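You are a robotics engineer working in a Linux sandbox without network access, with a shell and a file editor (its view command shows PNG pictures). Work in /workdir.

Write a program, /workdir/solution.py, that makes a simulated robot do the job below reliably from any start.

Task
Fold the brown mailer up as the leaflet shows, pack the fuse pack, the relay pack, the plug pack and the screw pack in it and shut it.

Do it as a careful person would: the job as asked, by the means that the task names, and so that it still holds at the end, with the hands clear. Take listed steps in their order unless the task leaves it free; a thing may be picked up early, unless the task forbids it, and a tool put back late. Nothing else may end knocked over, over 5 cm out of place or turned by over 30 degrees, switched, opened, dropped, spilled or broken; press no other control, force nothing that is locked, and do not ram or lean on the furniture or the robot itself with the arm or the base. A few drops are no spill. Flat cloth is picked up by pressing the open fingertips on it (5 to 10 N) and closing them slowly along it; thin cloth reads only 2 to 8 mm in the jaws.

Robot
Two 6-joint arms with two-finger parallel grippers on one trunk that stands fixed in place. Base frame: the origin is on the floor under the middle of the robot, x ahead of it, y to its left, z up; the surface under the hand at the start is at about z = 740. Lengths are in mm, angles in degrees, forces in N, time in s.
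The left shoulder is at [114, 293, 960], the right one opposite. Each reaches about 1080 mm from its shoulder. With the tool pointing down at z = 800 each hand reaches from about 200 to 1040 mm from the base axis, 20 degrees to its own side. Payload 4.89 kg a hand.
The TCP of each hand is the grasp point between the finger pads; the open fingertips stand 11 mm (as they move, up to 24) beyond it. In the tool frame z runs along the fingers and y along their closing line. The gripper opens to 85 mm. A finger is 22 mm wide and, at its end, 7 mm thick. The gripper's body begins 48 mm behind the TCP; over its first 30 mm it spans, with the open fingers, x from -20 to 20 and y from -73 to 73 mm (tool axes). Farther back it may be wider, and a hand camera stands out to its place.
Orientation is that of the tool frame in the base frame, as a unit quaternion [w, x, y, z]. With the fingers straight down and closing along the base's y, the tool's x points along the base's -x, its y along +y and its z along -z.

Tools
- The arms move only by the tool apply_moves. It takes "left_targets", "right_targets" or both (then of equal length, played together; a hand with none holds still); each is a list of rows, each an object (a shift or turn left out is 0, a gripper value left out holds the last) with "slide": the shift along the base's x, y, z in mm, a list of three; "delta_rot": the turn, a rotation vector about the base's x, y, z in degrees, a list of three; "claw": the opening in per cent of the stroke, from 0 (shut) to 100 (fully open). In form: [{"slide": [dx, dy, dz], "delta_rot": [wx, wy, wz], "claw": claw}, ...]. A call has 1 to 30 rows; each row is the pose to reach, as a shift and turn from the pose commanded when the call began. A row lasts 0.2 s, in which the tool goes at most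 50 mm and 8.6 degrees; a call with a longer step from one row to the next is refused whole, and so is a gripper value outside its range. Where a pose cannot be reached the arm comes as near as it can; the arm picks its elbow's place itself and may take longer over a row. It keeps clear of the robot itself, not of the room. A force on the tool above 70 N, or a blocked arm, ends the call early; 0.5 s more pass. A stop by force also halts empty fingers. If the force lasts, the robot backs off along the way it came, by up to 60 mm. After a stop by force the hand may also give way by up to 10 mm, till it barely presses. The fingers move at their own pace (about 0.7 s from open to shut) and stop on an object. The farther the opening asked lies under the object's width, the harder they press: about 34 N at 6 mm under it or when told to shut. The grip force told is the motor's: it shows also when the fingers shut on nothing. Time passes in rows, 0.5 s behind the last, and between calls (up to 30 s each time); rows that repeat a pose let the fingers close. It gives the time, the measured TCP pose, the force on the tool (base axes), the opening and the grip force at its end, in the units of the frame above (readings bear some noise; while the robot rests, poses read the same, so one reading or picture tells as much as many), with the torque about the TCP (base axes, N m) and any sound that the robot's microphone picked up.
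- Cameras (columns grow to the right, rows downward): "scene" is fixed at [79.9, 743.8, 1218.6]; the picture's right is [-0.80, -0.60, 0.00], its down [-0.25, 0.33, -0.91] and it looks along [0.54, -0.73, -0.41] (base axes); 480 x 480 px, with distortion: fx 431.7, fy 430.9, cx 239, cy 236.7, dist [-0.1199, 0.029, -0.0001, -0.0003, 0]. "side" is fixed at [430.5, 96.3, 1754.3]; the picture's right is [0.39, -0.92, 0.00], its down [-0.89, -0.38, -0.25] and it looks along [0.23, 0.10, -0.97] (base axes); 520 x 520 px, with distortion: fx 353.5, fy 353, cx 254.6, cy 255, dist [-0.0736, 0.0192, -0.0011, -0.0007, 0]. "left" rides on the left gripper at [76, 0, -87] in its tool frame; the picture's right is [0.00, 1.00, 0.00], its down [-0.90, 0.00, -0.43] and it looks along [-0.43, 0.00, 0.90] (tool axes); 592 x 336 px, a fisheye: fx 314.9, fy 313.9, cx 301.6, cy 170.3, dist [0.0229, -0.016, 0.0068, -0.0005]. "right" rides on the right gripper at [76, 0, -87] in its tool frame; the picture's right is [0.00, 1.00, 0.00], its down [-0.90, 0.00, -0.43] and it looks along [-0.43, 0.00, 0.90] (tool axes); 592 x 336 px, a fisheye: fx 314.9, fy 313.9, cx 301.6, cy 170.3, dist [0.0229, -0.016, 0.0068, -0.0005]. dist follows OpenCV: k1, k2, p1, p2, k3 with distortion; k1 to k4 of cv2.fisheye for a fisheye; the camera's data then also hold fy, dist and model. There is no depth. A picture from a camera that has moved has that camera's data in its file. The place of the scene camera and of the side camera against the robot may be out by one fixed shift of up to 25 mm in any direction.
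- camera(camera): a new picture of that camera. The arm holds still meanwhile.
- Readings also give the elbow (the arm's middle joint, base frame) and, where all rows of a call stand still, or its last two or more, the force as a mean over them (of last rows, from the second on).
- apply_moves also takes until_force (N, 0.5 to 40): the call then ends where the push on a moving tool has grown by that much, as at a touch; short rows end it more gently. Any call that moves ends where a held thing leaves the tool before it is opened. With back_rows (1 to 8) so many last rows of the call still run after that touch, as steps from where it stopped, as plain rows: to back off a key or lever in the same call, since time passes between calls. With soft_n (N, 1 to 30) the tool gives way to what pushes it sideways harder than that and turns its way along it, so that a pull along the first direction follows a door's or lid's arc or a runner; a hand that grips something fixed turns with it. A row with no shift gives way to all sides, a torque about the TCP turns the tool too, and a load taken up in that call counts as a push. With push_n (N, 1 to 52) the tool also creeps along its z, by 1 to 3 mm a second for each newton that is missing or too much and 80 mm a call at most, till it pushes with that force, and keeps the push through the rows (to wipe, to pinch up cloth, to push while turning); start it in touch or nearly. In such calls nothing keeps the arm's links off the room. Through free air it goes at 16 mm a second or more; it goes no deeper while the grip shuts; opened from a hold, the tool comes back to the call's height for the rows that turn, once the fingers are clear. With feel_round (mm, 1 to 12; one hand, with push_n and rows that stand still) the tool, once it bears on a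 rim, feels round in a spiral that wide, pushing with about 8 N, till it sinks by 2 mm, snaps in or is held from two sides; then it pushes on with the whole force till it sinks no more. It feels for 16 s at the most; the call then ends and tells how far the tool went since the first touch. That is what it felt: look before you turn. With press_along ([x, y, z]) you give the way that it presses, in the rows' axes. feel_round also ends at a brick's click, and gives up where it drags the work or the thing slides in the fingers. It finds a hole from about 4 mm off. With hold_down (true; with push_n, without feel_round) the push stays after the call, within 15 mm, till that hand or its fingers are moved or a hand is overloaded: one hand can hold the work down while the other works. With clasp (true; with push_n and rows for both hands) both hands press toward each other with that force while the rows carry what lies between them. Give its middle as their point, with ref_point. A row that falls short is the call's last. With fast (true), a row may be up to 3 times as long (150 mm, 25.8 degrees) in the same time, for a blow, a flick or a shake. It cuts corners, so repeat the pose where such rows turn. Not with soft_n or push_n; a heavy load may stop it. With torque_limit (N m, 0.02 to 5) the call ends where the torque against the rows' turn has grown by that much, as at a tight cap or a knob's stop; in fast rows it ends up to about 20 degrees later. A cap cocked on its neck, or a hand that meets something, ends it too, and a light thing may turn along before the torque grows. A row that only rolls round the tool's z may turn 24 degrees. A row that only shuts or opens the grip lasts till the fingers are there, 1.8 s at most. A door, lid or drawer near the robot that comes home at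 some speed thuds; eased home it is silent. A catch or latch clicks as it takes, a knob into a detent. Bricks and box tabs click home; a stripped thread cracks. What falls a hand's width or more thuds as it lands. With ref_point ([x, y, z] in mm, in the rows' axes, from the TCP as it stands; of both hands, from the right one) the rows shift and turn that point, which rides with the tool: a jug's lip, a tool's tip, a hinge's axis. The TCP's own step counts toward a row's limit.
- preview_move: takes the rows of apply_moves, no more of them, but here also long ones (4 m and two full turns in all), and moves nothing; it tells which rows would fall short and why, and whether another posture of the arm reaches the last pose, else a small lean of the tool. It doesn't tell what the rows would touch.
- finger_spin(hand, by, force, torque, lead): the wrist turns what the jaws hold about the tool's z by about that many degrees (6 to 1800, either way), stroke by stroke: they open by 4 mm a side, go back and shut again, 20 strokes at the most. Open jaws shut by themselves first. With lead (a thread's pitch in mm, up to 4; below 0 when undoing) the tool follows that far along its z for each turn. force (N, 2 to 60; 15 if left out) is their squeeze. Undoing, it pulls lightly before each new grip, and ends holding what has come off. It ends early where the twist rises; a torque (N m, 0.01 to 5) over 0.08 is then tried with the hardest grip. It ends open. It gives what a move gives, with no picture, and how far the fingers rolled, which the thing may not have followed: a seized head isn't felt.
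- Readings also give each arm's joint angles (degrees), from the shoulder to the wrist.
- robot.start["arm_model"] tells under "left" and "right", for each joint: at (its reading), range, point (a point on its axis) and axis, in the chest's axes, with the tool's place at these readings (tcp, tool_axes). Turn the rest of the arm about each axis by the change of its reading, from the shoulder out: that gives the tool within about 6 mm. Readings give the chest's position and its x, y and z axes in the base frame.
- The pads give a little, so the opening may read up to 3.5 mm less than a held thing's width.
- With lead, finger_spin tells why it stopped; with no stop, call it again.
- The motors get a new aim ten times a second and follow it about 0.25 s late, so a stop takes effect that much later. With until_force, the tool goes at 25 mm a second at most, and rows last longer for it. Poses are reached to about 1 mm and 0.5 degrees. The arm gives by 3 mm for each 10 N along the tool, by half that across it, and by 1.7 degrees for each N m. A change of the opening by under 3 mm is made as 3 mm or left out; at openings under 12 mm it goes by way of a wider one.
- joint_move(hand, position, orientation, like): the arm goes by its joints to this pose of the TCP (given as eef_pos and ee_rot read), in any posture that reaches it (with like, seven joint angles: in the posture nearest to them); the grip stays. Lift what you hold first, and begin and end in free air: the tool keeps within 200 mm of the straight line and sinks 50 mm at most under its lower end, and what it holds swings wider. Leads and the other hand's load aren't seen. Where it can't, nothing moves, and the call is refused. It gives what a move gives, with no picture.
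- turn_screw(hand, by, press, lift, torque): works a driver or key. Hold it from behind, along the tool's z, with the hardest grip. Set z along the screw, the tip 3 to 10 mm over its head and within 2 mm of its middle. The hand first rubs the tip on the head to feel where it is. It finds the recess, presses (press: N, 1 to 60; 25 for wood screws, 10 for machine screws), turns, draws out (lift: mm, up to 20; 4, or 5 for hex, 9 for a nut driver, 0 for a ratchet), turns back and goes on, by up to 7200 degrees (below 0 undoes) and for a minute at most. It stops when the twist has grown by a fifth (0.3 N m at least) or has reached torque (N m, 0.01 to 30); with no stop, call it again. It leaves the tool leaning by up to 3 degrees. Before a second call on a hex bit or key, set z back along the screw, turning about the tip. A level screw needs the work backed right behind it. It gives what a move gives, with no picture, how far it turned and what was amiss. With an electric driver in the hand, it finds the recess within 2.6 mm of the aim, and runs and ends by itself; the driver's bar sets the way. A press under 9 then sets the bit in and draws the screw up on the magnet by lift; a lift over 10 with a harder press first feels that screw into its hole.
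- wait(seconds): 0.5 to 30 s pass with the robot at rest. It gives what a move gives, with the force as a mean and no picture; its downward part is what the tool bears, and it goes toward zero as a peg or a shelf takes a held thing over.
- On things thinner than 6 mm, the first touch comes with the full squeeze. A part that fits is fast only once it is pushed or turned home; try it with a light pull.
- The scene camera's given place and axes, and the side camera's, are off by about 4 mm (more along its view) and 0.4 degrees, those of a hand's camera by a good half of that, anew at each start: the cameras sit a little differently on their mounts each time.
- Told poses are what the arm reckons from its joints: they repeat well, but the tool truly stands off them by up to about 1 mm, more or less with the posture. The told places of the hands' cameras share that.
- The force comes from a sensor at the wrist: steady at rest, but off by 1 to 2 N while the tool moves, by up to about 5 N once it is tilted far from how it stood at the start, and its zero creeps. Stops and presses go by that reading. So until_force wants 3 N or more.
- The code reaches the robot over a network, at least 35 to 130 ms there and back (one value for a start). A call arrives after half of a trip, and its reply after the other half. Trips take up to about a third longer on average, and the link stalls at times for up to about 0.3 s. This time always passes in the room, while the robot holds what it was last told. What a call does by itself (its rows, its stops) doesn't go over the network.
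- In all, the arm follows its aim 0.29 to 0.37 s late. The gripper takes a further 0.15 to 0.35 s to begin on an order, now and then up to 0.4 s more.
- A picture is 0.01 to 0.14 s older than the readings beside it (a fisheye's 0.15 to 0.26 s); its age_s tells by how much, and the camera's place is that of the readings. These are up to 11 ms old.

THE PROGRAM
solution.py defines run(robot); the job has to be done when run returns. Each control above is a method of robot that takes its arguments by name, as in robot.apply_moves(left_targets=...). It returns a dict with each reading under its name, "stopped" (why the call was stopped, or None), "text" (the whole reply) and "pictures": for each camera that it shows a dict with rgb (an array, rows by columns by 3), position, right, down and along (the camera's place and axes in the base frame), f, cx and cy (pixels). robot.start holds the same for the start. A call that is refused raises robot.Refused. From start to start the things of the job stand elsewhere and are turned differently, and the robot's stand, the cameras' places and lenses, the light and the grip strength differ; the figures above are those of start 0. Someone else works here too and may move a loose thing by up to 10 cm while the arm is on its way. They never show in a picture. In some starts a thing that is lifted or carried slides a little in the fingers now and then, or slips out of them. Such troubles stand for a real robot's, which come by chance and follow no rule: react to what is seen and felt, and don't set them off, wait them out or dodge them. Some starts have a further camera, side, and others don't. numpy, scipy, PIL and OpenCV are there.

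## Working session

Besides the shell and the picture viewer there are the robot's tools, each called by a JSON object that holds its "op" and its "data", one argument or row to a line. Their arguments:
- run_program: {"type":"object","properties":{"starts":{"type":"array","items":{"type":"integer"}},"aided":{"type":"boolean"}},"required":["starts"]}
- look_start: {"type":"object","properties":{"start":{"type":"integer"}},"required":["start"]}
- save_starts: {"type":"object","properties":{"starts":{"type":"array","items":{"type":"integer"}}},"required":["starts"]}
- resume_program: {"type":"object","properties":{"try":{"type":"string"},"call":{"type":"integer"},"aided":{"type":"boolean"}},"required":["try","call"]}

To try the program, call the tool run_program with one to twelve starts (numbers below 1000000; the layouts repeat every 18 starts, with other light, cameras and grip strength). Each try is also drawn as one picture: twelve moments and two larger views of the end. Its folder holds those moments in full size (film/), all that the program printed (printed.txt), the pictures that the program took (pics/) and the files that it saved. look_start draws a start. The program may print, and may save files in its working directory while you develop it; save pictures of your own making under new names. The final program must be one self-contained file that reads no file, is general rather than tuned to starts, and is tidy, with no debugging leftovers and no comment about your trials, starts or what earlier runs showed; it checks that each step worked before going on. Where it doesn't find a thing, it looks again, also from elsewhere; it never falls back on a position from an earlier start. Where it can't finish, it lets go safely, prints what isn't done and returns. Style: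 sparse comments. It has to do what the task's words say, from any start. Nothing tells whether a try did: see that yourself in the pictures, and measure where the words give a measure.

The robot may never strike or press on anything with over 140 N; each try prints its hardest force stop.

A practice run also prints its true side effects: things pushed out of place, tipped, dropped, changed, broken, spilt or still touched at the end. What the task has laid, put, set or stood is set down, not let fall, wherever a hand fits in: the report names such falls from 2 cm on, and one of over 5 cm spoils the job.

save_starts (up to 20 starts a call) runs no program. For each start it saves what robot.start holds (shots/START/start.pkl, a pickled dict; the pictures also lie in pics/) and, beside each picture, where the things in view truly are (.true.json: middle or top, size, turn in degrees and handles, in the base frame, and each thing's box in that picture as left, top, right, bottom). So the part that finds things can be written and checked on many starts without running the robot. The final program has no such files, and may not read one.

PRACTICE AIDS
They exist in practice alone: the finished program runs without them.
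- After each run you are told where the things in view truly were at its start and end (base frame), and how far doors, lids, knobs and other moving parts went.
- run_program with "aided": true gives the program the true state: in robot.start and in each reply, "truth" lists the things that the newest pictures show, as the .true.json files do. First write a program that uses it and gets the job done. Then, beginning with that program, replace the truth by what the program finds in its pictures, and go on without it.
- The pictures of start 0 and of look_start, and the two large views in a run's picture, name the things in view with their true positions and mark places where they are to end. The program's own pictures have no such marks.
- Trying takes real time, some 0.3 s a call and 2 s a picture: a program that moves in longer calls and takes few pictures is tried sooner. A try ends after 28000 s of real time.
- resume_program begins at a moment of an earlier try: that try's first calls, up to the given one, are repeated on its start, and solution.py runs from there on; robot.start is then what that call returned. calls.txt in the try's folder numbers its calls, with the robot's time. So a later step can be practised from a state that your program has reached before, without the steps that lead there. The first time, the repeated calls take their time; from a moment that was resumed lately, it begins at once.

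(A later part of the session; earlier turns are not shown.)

```bash
cd /workdir; for r in 014 027 032 033 035; do dev/L $r | cut -c1-150 | awk 'NR<=70'; done | cut -c1-150 | head -190
```

```text
== /workdir/runs/014_start3
[2 4s] pressed  | box [0. 0. 2.] 0 t0 | l [-94.8  60.6   3.3] F[ 0.5 -2.4  6.5] g0 | r [94.  60.   3.1] F[ 0.4 -2.1  7.1] g0
[3 6s] turned  | box [-6.1  0.6  1. ] 18 t0 | l [-112.     5.9    3. ] F[0.1 2.1 5.1] g0 | r [53.1 99.3  2.9] F[ 3.6 -1.7  8.8] g0
[4 8s] slid  | box [-25.9  -2.8   1. ] 2 t0 | l [-132.6   40.5    2.9] F[ 1.6 -3.8  7. ] g0 | r [56.  55.8  3. ] F[0.5 3.1 6.5] g0
[624.  11. 740.] -92.0
[9 15s] held  | box [0. 0. 2.] 0 t0 | l [-0.2 90.1  6.6] F[-0.3 -6.6 24.4] g0 | r [  -1.4 -132.6   27.7] F[ 0.1 -0.1  0.4] g40
[11 18s] table -0.6  | box [0. 0. 2.] 0 t0 | l [-0.2 90.2  6.6] F[ 0.1 -6.3 24.4] g0 | r [  -1.4 -133.6   -0.6] F[ 0.  -0.1  0.1] g40 stopped in row 3
[12 19s] edge [-0.1  0.4  0. ]  | box [-0.  1.  2.] 0 t0 | l [-0.1 91.1  6.8] F[ 0.6 -3.3 24. ] g0 | r [  -1.2 -125.9    0. ] F[-0.1 -0.7 -0.3] g40 st
[13 22s] scooped B=4 | box [-0.  1.  5.] 0 t4 | l [-0.1 91.2  6.8] F[ 0.6 -2.8 23.9] g0 | r [  -0.6 -124.6    5.4] F[ 1.6 -4.7  0.3] g40
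[14 23s] up10 B=8 F=3 | box [-0.  1.  9.] 0 t8 | l [-0.1 91.2  6.8] F[ 0.2 -2.4 23.7] g0 | r [  -0.7 -122.9   21.2] F[ 2.3 -4.4 -0.2] g40
[15 25s] up20 B=17 F=6 | box [-0.1  3.  17. ] 0 t17 | l [-0.1 91.4  6.9] F[ 0.1 -2.1 23.6] g0 | r [  -1.1 -115.9   48.7] F[ 1.6 -5.8  0.3] g40
[16 26s] up30 B=27 F=6 | box [-0.2  7.  26. ] 0 t27 | l [-0.2 91.5  7. ] F[ 0.3 -2.  23.6] g0 | r [  -0.8 -104.    75.7] F[ 1.3 -6.2  1.2] g40
[17 28s] up45 B=42 F=6 LOW=1 | box [-0.5 15.  38. ] 0 t42 | l [-0.3 91.9  6.6] F[ 0.5 -1.  23.3] g0 | r [ -1.3 -77.6 110.6] F[ 0.7 -5.3  2.5] g40
[18 31s] up103 B=99 F=12 LOW=2 | box [-0.2 64.  55. ] 0 t99 | l [-0.3 92.   6.5] F[ 1.3  0.8 22.7] g0 | r [  1.5  73.6 154.6] F[-0.2 -4.4 -0.8] g40
[20 33s] eased B=46 F=1 LOW=1 | box [-0.6 18.  41. ] 0 t47 | l [-0.3 92.   6.6] F[ 0.6 -0.8 23. ] g0 | r [ -1.2 -76.4 109.7] F[-0.2 -0.2  0.4] g40
[22 35s] free F=1 LOW=1 | box [-0.6 18.  40. ] 0 t44 | l [-179.8   96.   106.9] F[ 0.9 -0.7 -0.7] g60 | r [ -1.5 -76.1 109.7] F[ 0.  -0.4 -0.4] g40
[24 39s] rocked F=1 | box [-0.1  2.   2. ] 1 t0 | l [-179.7   -1.4    5.8] F[ 3.2 -1.7 21.8] g62 | r [   1.  -122.8    3.9] F[ 6.2 -0.3 14.1] g41
[27 42s] held B=40 F=1 | box [-0.1  2.   2. ] 1 t0 | l [-179.7   -1.3    5.7] F[ 3.7 -2.2 24.3] g62 | r [  -1.2 -138.3    4.8] F[-0.3  2.   3. ] g40
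== /workdir/runs/027_start3
[4 52s] entry B=52 | l [-181.1    8.3    5.4] F[ 1.6 -6.7 40.7] g63 | r [64.3 93.5 24.5] F[1.5 0.6 1.9] g0
[8 68s] got 163 B=162 LBE=-76 RBE=-76 | box [0. 0. 1.] -1 t0 | l [-181.2    8.3    5.4] F[ 2.8 -5.4 40. ] g62 | r [30.8 21.5 15.2] F[ 2.6 -1.5 15.8] g
[10 71s] eased B=98 LBE=-42 RBE=-42 | box [0. 0. 2.] -1 t0 | l [-181.2    8.3    5.4] F[ 2.7 -6.2 41.3] g62 | r [62.2 69.3 43.9] F[ 0.8 -0.3  0.9] g0
[12 73s] back done LBE=-42 RBE=-33 | box [0. 0. 2.] -1 t0 | l [-181.2    8.4    5.4] F[ 2.9 -6.3 40.4] g62 | r [172.1  73.6  71.5] F[0.8 0.1 1.3] g0
[14 76s] held B=98 F=1 LBE=-42 | l [-181.3    5.4    5.4] F[ 1.7 -7.1 40.6] g63 | r [ -45.2 -133.1    7.8] F[ 0.3 -0.1 -0.1] g40
[16 79s] table -0.5 B=98 F=1 LBE=-42 | l [-181.3    5.4    5.4] F[ 1.2 -6.6 40.7] g63 | r [ -45.4 -132.9   -0.5] F[ 0.3 -1.6  2. ] g40 stopped in row 
[17 81s] edge 2.2 2.6 B=98 F=1 LBE=-42 | box [0. 0. 2.] 1 t0 | l [-181.3    5.4    5.4] F[ 1.  -6.3 40.1] g63 | r [ -44.1 -126.    -0.3] F[ 0.3 -4.2  
[18 84s] scooped B=98 F=4 LBE=-42 LIW=2 LOW=-3 LWT=1 | box [0. 2. 4.] 1 t0 | l [-181.4    5.7    5.5] F[ 1.1 -5.5 39.9] g63 | r [ -42.8 -124.2    3. ]
[20 88s] up B=97 LBE=-42 LFE=1 LIW=1 | box [-7. 47.  2.] 12 t0 | l [-182.5    9.1    4.7] F[ 0.9  0.3 39.4] g63 | r [-33.6 -60.8  49.9] F[-0.1 -0.8 -0
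[23 101s] got 167 B=97 LBE=-42 LFE=1 LIW=1 | box [-7. 46.  2.] 12 t0 | l [-182.5    9.1    4.7] F[ 1.   0.2 38.9] g63 | r [-33.3 -18.9  12. ] F[-0.9 -
[25 106s] front done B=97 LBE=-42 LFE=1 LIW=1 | box [-7. 46.  2.] 12 t0 | l [-182.5    9.1    4.7] F[ 1.2  0.1 39.6] g63 | r [  40.6 -124.2   89.3] F[
[27 111s] ear 90 LBE=-42 LIW=1 RBE=-33 | l [-179.3    0.4    4.7] F[ 1.1  0.2 39.2] g63 | r [ 96.1 -24.   10.6] F[ 0.4 -0.1  0.7] g0
[30 119s] got 144 LBE=-42 LIW=1 RBE=-33 | l [-179.4    0.4    4.8] F[ 0.9 -0.1 39.4] g64 | r [ 73.6 -26.3  10.4] F[ 0.4 -0.1  0.9] g0
[32 122s] ear done LBE=-42 LFE=1 LIW=1 | l [-179.4    0.3    4.8] F[ 0.1  0.2 38.9] g64 | r [172.2 -29.2  74.2] F[-0.2  0.1  0. ] g0
SHORT 33 right [107.5 -23.6  63.3] t: 123.7
left_eef_pos: [634.7, 198.7, 761.9]
left_ee_rot: [0.13, 0.712, 0.681, -0.114]
left_contact_force: [0.2, -1.2, 38.7]
left_still pressing with: 40
left_torque: [0.27, -0.43, 0.16]
left_finger_gap: 63.3
left_gripper_force: 15.3
left_joint angles: [0.5, 35.4, 0.0, 109.2, 145.6, 70.1, -91.8]
left_elbow: [306.2, 410.9, 1306.1]
right_eef_pos: [826.7, -111.7, 831.4]
right_ee_rot: [-0.141, -0.347, 0.858, 0.352]
right_contact_force: [-0.3, -1.0, 0.8]
right_torque: [0.06, -0.09, -0.1]
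right_finger_gap: 0.0
right_gripper_force: 33.9
right_joint angles: [3.3, 80.3, 0.0, 6.0, 53.6, 57.7, -50.5]
right_elbow: [478.0, -389.1, 1032.1]
right hand out of reach, approached as far as the arm can: row 5 (row 5: joint 3 at its end (1 is at the shoulder); short by 16.0 mm and 3.0 degrees)
right joints allow a turn about the tool's z of: [220.0, -120.0]
chest position: [-0.5, -0.3, 960.0]
chest axes: [[1.0, 0.0001, 0.0008], [-0.0001, 1.0, 0.0003], [-0.0008, -0.0003, 1.0]]
== /workdir/runs/032_start3
[3 78s] squared B=90 LBE=-42 RBE=-33 | l [-181.4    5.5    5.5] F[ 3.5 -6.3 40.9] g62 | r [71.8 27.5 35.9] F[-0.3  0.4  0.2] g0
[7 87s] held  | box [0. 1. 1.] 0 t0 | l [-76.4  26.9   6.2] F[ 2.5 -7.9 38. ] g0 | r [ -44.7 -131.9    7.1] F[ 0.2 -0.4  0.1] g40
[9 91s] table -0.4  | box [0. 1. 1.] 0 t0 | r [ -45.1 -131.7   -0.4] F[-0.2  0.4  1.7] g40 stopped in row 3 (right hand): touch; 
[10 93s] edge 2.2 4.5  | box [0. 1. 1.] 0 t0 | r [ -44.9 -125.4   -0.4] F[ 0.4 -4.1 -0.1] g40
[11 95s] scooped F=5 | box [0. 1. 1.] 0 t0 | r [ -43.8 -124.2    2.7] F[ 1.  -4.6 -0.4] g40
[13 100s] up F=92 | box [0. 2. 1.] 1 t0 | r [-34.8 -62.9  50.7] F[-2.6 -3.3  2.5] g0
STOP 14 stopped in row 5 (right hand): the held thing left the tool; the commanded pose is now the measured one
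[17 114s] got 162 F=159 LFE=-72 RFE=-72 | box [0. 3. 1.] 1 t0 | r [-34.4 -16.9  17.3] F[-0.3 -0.1  9.9] g0
[19 120s] front done F=88 LFE=-40 RFE=-40 | box [0. 3. 1.] 1 t0 | r [  89.5 -109.5   89.4] F[-0.1 -0.1  0. ] g0
[21 125s] ear 90 RFE=87 | r [ 95.3 -24.6  10.5] F[ 1.1 -0.   0.3] g0
[24 133s] got 144 RFE=140 | box [-1.  0.  1.] 0 t0 | r [ 72.9 -26.1  10.7] F[1.2 0.6 0.3] g0
[26 136s] ear done RFE=82 | box [-1.  0.  1.] 0 t0 | r [171.5 -29.9  73.9] F[-0.4  0.   0.4] g0
[28 141s] ear 90 RBE=86 | box [-1.  0.  1.] 0 t0 | l [-75.8  26.8   5.8] F[ 3.5 -2.4 39.6] g0 | r [95.4 24.2 15.7] F[1.6 1.2 0.5] g0
[31 150s] got 147 B=89 RBE=143 | box [-1.  0.  1.] 0 t0 | r [71.6 27.9 16.1] F[ 0.5 -0.4  0.4] g0
[33 152s] ear done  | box [-1.  0.  1.] 0 t0 | r [178.2  24.1  72.4] F[-0.3  0.3  0.2] g0
[36 158s] held RBE=84 | r [44.7 -2.3  2.5] F[ 2.1 -4.1 23.2] g0
[38 162s] out  | l [-179.6  -68.6   79.7] F[ 1.6 -0.3 -1.2] g0
[40 167s] ear 90 F=90 LFE=88 | l [-95.7 -24.   10.8] F[ 0.5 -0.9 -1.2] g0
[43 175s] got 144 LFE=143 | l [-72.9 -25.6  10.6] F[ 0.7 -0.1 -0.3] g0
[45 178s] ear done F=88 LFE=84 | l [-171.8  -29.    74.1] F[ 2.5 -0.6 -0.3] g0
[47 183s] ear 90 B=92 LBE=88 | box [0. 1. 1.] 0 t0 | l [-95.4  25.2  15.7] F[ 0.8 -0.4 -0.9] g0
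[50 191s] got 148 B=90 LBE=145 | box [0. 1. 1.] 0 t0 | l [-71.5  28.4  15.6] F[ 1.4 -1.2 -0.8] g0
[52 194s] ear done B=88 | box [0. 1. 1.] 0 t0 | l [-178.9   25.4   71.9] F[ 2.  -1.5 -1.7] g0
[54 198s] squared B=90 | l [-171.9   79.6   68.6] F[ 1.6 -0.6 -1.4] g0
[56 203s] squared F=92 | l [-175.4  -78.6   69.6] F[ 1.8 -0.7 -0.9] g0
[59 210s] table 0.1  | l [-236.8    2.5    0.1] F[ 0.5  0.3 -0.3] g46 stopped in row 3 (left hand): touch; 
[60 211s] edge 2.2 8.9  | l [-232.6    1.7    0.5] F[-8.4  2.2  0. ] g46
[61 214s] scooped LIW=3 LOW=2 LWT=3 | l [-231.4    0.7    6.3] F[-5.2 -0.3 -0.2] g46
[63 220s] side F=89 LIW=8 LOW=71 LWT=9 | l [-130.2    1.   115.6] F[ 0.   0.4 -0.2] g46
[65 222s] eased LIW=1 LWT=1 | l [-232.9    1.1   66.9] F[ 1.   0.9 -0.6] g46
[67 226s] entry LOW=36 | l [-187.3  -16.1   44.5] F[ 2.1 -0.8 -0.7] g0
[69 229s] up LFE=90 LIW=13 LOW=90 LWT=26 | l [-69.8 -16.2  95.8] F[-0.8  0.4  0.4] g0
[71 231s] opened LWT=36 | l [-86.7 -15.9  81.4] F[ 0.9 -0.1  1.9] g50
[73 234s] bend 130 LBE=90 LIW=24 LWT=99 | l [-74.6 -15.8  36.7] F[0.8 0.3 2.4] g41
STOP 74 stopped in row 4 (left hand): the held thing left the tool; the commanded pose is now the measured one
[76 237s] bend 155 LIW=50 | l [-82.  -15.7  29.9] F[0.5 0.9 3.8] g26
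[78 239s] bend 165 LIW=62 | l [-85.3 -16.1  28.7] F[ 1.6 -1.7  1.9] g20
[80 240s] bend 172 LIW=68 LWT=94 | box [0. 0. 1.] 0 t0
[82 242s] bend 180 LIW=93 LWT=77 | box [-1.  0.  1.] 0 t0 | l [-89.2 -15.9  30.4] F[ 6.3 -1.2  2.2] g15 | r [43.6 -1.7  2.6] F[-0.9 -2.  23.3] g0
[84 245s] squeeze B=87 F=87 LIW=108 LWT=72 | box [-1.  1.  1.] 0 t0 | l [-91.5 -15.8  31. ] F[-1.  -2.8  4.1] g9
[86 247s] drag  | box [-1.  1.  1.] 0 t0
[88 250s] over LIW=101 LWT=78 | l [-89.4 -16.   65.2] F[ 0.2 -0.1  0.5] g0
[90 252s] seated LIW=90 LWT=91 | l [-88.7 -16.2  61.5] F[ 0.9 -4.6 19.9] g0 heard: click, click
[91 253s] off  | l [-89.7 -16.4  79.6] F[ 0.6 -0.3 -0.2] g0
[94 256s] pinched  | l [-90.3 -16.3  31.2] F[ 0.3 -1.5  2.2] g10
[96 260s] out  | box [ 1. -0.  2.] 0 t0 | r [165.5 -60.2  90.4] F[ 0.2 -0.4 -0.4] g0
[99 265s] table -0.6  | box [-1.  0.  2.] 0 t0 | r [237.4   1.6  -0.5] F[ 0.2 -0.9  0.6] g47 stopped in row 3 (right hand): touch; 
[100 267s] edge 2.2 3.0 F=88 | box [-2.  0.  2.] 0 t0 | r [229.9   0.5  -0.2] F[ 3.2 -0.2  0.1] g46
[101 270s] scooped RIW=2 ROW=3 RWT=3 | box [-2.  1.  2.] 0 t0 | r [228.4   0.7   6.2] F[ 4.3 -1.2  0. ] g46
[103 276s] side RIW=8 RWT=9 | box [-1.  1.  2.] 0 t0 | r [127.9   0.5 115.1] F[ 0.8 -0.8 -0.1] g46
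[105 278s] eased RIW=1 RWT=1 | box [-1.  0.  2.] 0 t0 | r [230.   -0.1  65.9] F[ 0.5 -0.2 -0.5] g46
[107 282s] entry ROW=36 | r [186.6 -16.6  44.3] F[0.5 0.1 0.6] g0
[109 285s] up RFE=90 RIW=13 ROW=90 RWT=24 | box [0. 0. 3.] 0 t1 | r [ 70.  -16.6  96.4] F[ 3.  -0.2  0.4] g0
[111 287s] opened RWT=35 | r [ 87.3 -16.1  81.7] F[ 0.9 -0.2  1.9] g50
[113 290s] bend 130 RBE=90 RIW=23 RWT=99 | box [ 1. -0.  2.] 0 t0 | r [ 74.4 -15.8  36.9] F[-0.1 -1.1  2.5] g41
[115 291s] bend 155 RIW=54 | r [ 82.5 -16.5  29.6] F[1.1 1.  2. ] g23
[117 293s] bend 165 RIW=60 | box [ 1. -0.  2.] 0 t0 | r [ 85.1 -16.9  28.7] F[-2.2 -1.   2.5] g20
[119 295s] bend 172 RIW=64 RWT=96 | box [ 1. -0.  2.] 0 t0
[121 297s] bend 180 RIW=76 ROW=89 RWT=89 | box [ 3.  -0.1  2. ] 0 t0 | l [-88.1 -15.8  31.4] F[ 6.6  0.9 -0.4] g10 | r [ 88.2 -16.5  30.6] F[-5.8 -0.8
[123 298s] squeeze  | box [ 3.  -0.1  2. ] 0 t0
[125 300s] drag RIW=79 RWT=86 | box [2. 1. 1.] 0 t0
[127 304s] over RBE=85 RFE=85 RIW=52 ROW=49 RWT=64 | box [-2. -1.  2.] 0 t0 | l [-91.9 -16.6  31.3] F[-0.  -0.9  1.7] g10 | r [ 89.9 -16.4  65.3] F[-0
[129 305s] seated RIW=54 RWT=66 | box [-2. -1.  2.] 0 t0 | r [ 89.4 -16.3  60.8] F[ 2.9 -5.1 20.5] g0
[130 306s] off RIW=46 RWT=56 | r [ 91.9 -15.5  79. ] F[ 0.2 -0.4 -0.4] g0
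[132 312s] wing 90 RLW=3 | box [ -0.3 -20.    2. ] -11 t0 | l [-91.8 -17.8  31.1] F[-6.1 -7.6  1.3] g13 | r [ 89.8  17.8 115.1] F[8.3 8.9 3.2] g0
[135 324s] got 161 lid=10 RLW=0 | box [ -0.3 -17.    2. ] -9 t0 | r [ 51.8  30.9 113.3] F[5.4 6.6 2.1] g0
[137 326s] wing done  | box [ 1.9 -8.   3. ] -4 t1 | l [-89.4 -15.4  32.7] F[ 0.4 -1.1  3.1] g12 | r [139.7  16.3 138.5] F[0.  0.5 0.5] g0
[140 330s] held RIW=51 ROW=45 RWT=70 | box [-2.3  5.9  2. ] 4 t0 | r [ 93.2 -15.1  59.5] F[ 2.2 -5.6 34. ] g0
[144 338s] wing 90 LLW=85 RBE=87 RFE=87 RIW=46 ROW=43 RWT=75 | box [-2. -1.  4.] 2 t2 | l [-87.1  15.2 111.6] F[ 0.7 -0.2 -1.2] g0 | r [ 96.  -26.7  5
== /workdir/runs/033_start3
[3 282s] entry F=88 LBE=90 LFE=90 LIW=91 LOW=90 LWT=90 ROW=36 | l [-90.  -15.5  31.4] F[0.4 0.5 0.7] g10 | r [187.6 -16.   44.2] F[0.6 0.8 0.7] g0
[5 285s] up RFE=90 RIW=13 ROW=90 RWT=24 | box [0. 0. 2.] 0 t1 | r [ 69.8 -15.7  96.6] F[ 3.  -0.4  0.8] g0
[7 287s] opened RWT=35 | r [ 84.  -16.1  83.5] F[0.4 0.1 1.7] g44
[9 291s] bend 158 RBE=93 RFE=93 RIW=60 RWT=98 | box [-2.  1.  1.] 0 t0 | l [-91.9 -15.4  31.4] F[-5.8  0.9  0.1] g10 | r [ 91.  -14.1  32.2] F[ 0.7 -0
[11 293s] bend 169 RBE=89 RFE=89 RIW=63 | box [ 3.  -0.1  1. ] 0 t0 | l [-87.2 -16.1  31.3] F[ 9.   0.8 -0.2] g10 | r [ 98.4 -15.1  32.2] F[-11.8  -0.
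[13 295s] bend 180 RWT=97 | box [ 9.  -1.2  2. ] 0 t0 | l [-81.1 -16.7  31.5] F[26.7  0.8 -0.2] g10 | r [105.  -16.5  32. ] F[-26.3  -1.2   3. ] g51
[15 297s] drag RIW=65 | box [ 9.  -0.2  1. ] 0 t0
STOP 16 stopped in row 5 (right hand): the held thing left the tool; the commanded pose is now the measured one
[18 299s] over RBE=85 RFE=85 RIW=43 ROW=48 RWT=70 | box [-9.   0.2  2. ] 0 t0 | l [-99.  -15.5  31.7] F[ 0.3 -0.  -0.4] g10 | r [ 89.4 -16.8  65.2] F[
[20 301s] seated RIW=46 ROW=47 RWT=74 | box [-9.   0.2  2. ] 0 t0 | r [ 89.4 -16.4  59.2] F[ 2.8 -4.9 20.8] g0
[21 302s] off RIW=39 RWT=61 | r [ 98.5 -16.7  77.1] F[-0.2 -0.7 -0.2] g0
[23 308s] wing 90 RIW=36 RLW=-5 | box [ -0.3 -20.    2. ] -11 t1 | l [-91.1 -18.   31.4] F[-5.3 -8.7  1.7] g13 | r [ 90.1  18.3 115.2] F[7.  8.7 2.7] 
[26 319s] got 161 lid=9 RLW=-7 | box [ -0.3 -16.    2. ] -9 t1 | r [ 52.2  31.  114.1] F[4.2 6.3 1.9] g0
[28 322s] wing done RLW=1 RWT=56 | box [-0. -1.  2.] 0 t1 | l [-90.  -15.5  31.5] F[ 1.1  0.3 -0.2] g10 | r [140.7  17.  138.8] F[0.6 0.5 0.3] g0
[31 326s] held RIW=44 ROW=43 RWT=77 | box [-0. -1.  2.] 0 t0 | r [ 93.9 -14.3  59.4] F[ 0.7 -5.7 33.7] g0
[35 334s] wing 90 LLW=85 RIW=40 ROW=41 RWT=81 | box [-1. -1.  4.] 2 t2 | l [-87.4  15.8 112.7] F[ 0.8 -0.3 -1.4] g0 | r [ 96.  -12.6  58.6] F[ 6.6 -4.
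[38 345s] got 160 LLW=154 lid=-3 RIW=38 ROW=39 RWT=84 | box [-2.  1.  5.] 1 t2 | l [-51.1  29.7 112.3] F[ 1.6 -1.2 -1.5] g0
[40 348s] wing done LLW=91 | box [-3.   1.1  3. ] 1 t1 | l [-140.8   17.2  139.1] F[ 2.  -0.8 -1.7] g0
[43 354s] pinched lid=0 RIW=35 ROW=37 RWT=87 | box [0. 0. 3.] 0 t1 | l [-20.2  54.  188.8] F[ 1.6 -0.4  0.1] g3
[45 360s] bent RIW=33 RWT=89 tuck=76 | box [-1.  0.  3.] 0 t1 | l [-21.4  29.8 172. ] F[ 0.6 -0.5 -1.8] g3 | r [ 99.6 -14.   56.7] F[ 7.  -0.7 38.3] g
[49 365s] flap done B=90 ROW=34 RWT=91 tuck=42 | box [-1.  0.  2.] 0 t0 | l [-20.3   4.9 214.2] F[ 1.7  0.7 -1.7] g30
[51 368s] entry RIW=31 | box [0. 1. 2.] 0 t0 | l [-10.3  51.9 188.1] F[ 0.4  0.7 -0.1] g16
[53 371s] flap 75 F=90 lid=8 RWT=92 tuck=52 | box [-1.  1.  1.] 0 t0 | l [-10.4  42.6 172.4] F[0.3 0.4 2.8] g38
[55 373s] flap 112 ROW=33 tuck=100 | box [-1.  1.  1.] 0 t0 | l [-10.7  38.7 154.3] F[-1.9 -1.1  7.2] g36
[57 375s] lid 25 lid=32 RIW=30 RWT=94 tuck=103 | box [-1.  1.  1.] 0 t0 | l [-10.6   3.1 135.9] F[-2.  -1.8  4.6] g35
[59 377s] lid 50 lid=43 RIW=27 RLW=-41 RWT=97 tuck=105 | box [-1.  1.  1.] 0 t0 | l [-10.2 -17.5 112.6] F[ 0.7  3.5 16.4] g41
[61 379s] lid 65 lid=63 RLW=-78 ROW=31 | box [-1.  1.  1.] 0 t0 | l [ -9.8 -27.7  84.6] F[ 1.5 -3.6  6.3] g40 | r [101.  -13.7  55. ] F[10.5 -2.3 38.2
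[63 381s] opened  | box [-1.  1.  1.] 0 t0 | l [-10.5 -37.3  75.9] F[-0.5  4.4  2.8] g66
[65 385s] down lid=90 RLW=-73 tuck=90 | box [-2.   1.1  1. ] 0 t0 | l [-10.4 -58.4  57.3] F[ 0.9 -0.6  1.3] g66
[67 389s] lifted ROW=29 | box [-3.   1.1  1. ] 0 t0 | l [-10.4 -58.7  97.9] F[ 1.2  0.2 -0.8] g66
== /workdir/runs/035_start3
[6 287s] held F=88 LFE=90 LIW=91 LOW=90 LWT=89 ROW=36 | l [-94.5 -15.6  58.8] F[ 0.5 -7.1 33.9] g0 | r [231.   -0.3  66.6] F[-0.3 -0.2 -0.3] g46
[7 292s] entry RFE=82 | box [1. 1. 2.] 0 t0 | r [186.3 -16.1  43.4] F[0.9 0.6 0.7] g0
[8 294s] up RFE=90 RIW=13 ROW=90 RWT=26 | box [1. 1. 3.] 0 t1 | r [ 70.5 -15.8  95.1] F[2.7 0.1 0.5] g0
[9 296s] opened RWT=38 | box [1. 1. 1.] 0 t0 | r [ 87.1 -15.7  79.8] F[ 1.1 -0.9  1.8] g56
[10 300s] bend 130 RBE=90 RIW=27 RWT=99 | box [1. 1. 1.] 0 t0 | r [ 75.2 -16.1  35.5] F[-0.2  0.   2.1] g42
[11 301s] bend 150 RIW=48 | box [1. 1. 1.] 0 t0 | r [ 83.2 -15.5  30.4] F[-0.4 -0.7  2. ] g36
[12 303s] bend 162 RIW=60 | box [1. 1. 2.] 0 t0 | r [ 87.3 -15.6  28.1] F[-2.5  0.2  1. ] g33
[13 304s] bend 168 RIW=84 RWT=82 | box [1. 1. 2.] 0 t0 | r [ 89.  -15.8  28.9] F[-0.2 -0.6  1. ] g24
[14 306s] bend 174 RIW=104 RWT=70 | box [1. 1. 2.] 0 t0
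[15 308s] bend 180 RIW=113 RWT=67 | box [1. 2. 3.] 0 t1 | l [-94.8 -14.   58.7] F[-2.  -4.9 38.9] g0 | r [ 90.  -15.7  32.6] F[-1.8  0.1 -1.5] g9
[16 309s] drag 6 RIW=106 RWT=75 | box [1. 2. 1.] 0 t0 | r [ 90.7 -15.3  28.9] F[ 1.7 -2.1  4.3] g10
[17 310s] drag 12 RIW=100 RWT=81 | box [1. 2. 1.] 0 t0 | r [ 90.5 -14.7  24.9] F[ 0.2 -0.6  8. ] g10 heard: click, click
[18 312s] drag 18  | box [1. 2. 1.] 0 t0 | r [ 90.5 -14.7  18.6] F[ 0.9 -0.9  7.7] g10
[20 316s] over RIW=98 | r [ 89.  -17.5  62.6] F[ 0.4 -0.1  2.6] g0
[21 318s] seated RIW=91 RWT=89 | box [0. 0. 1.] 0 t0
[22 319s] off  | box [0. 0. 2.] 0 t1 | r [ 89.2 -17.   79.7] F[-0.  -0.9 -0.3] g0
```

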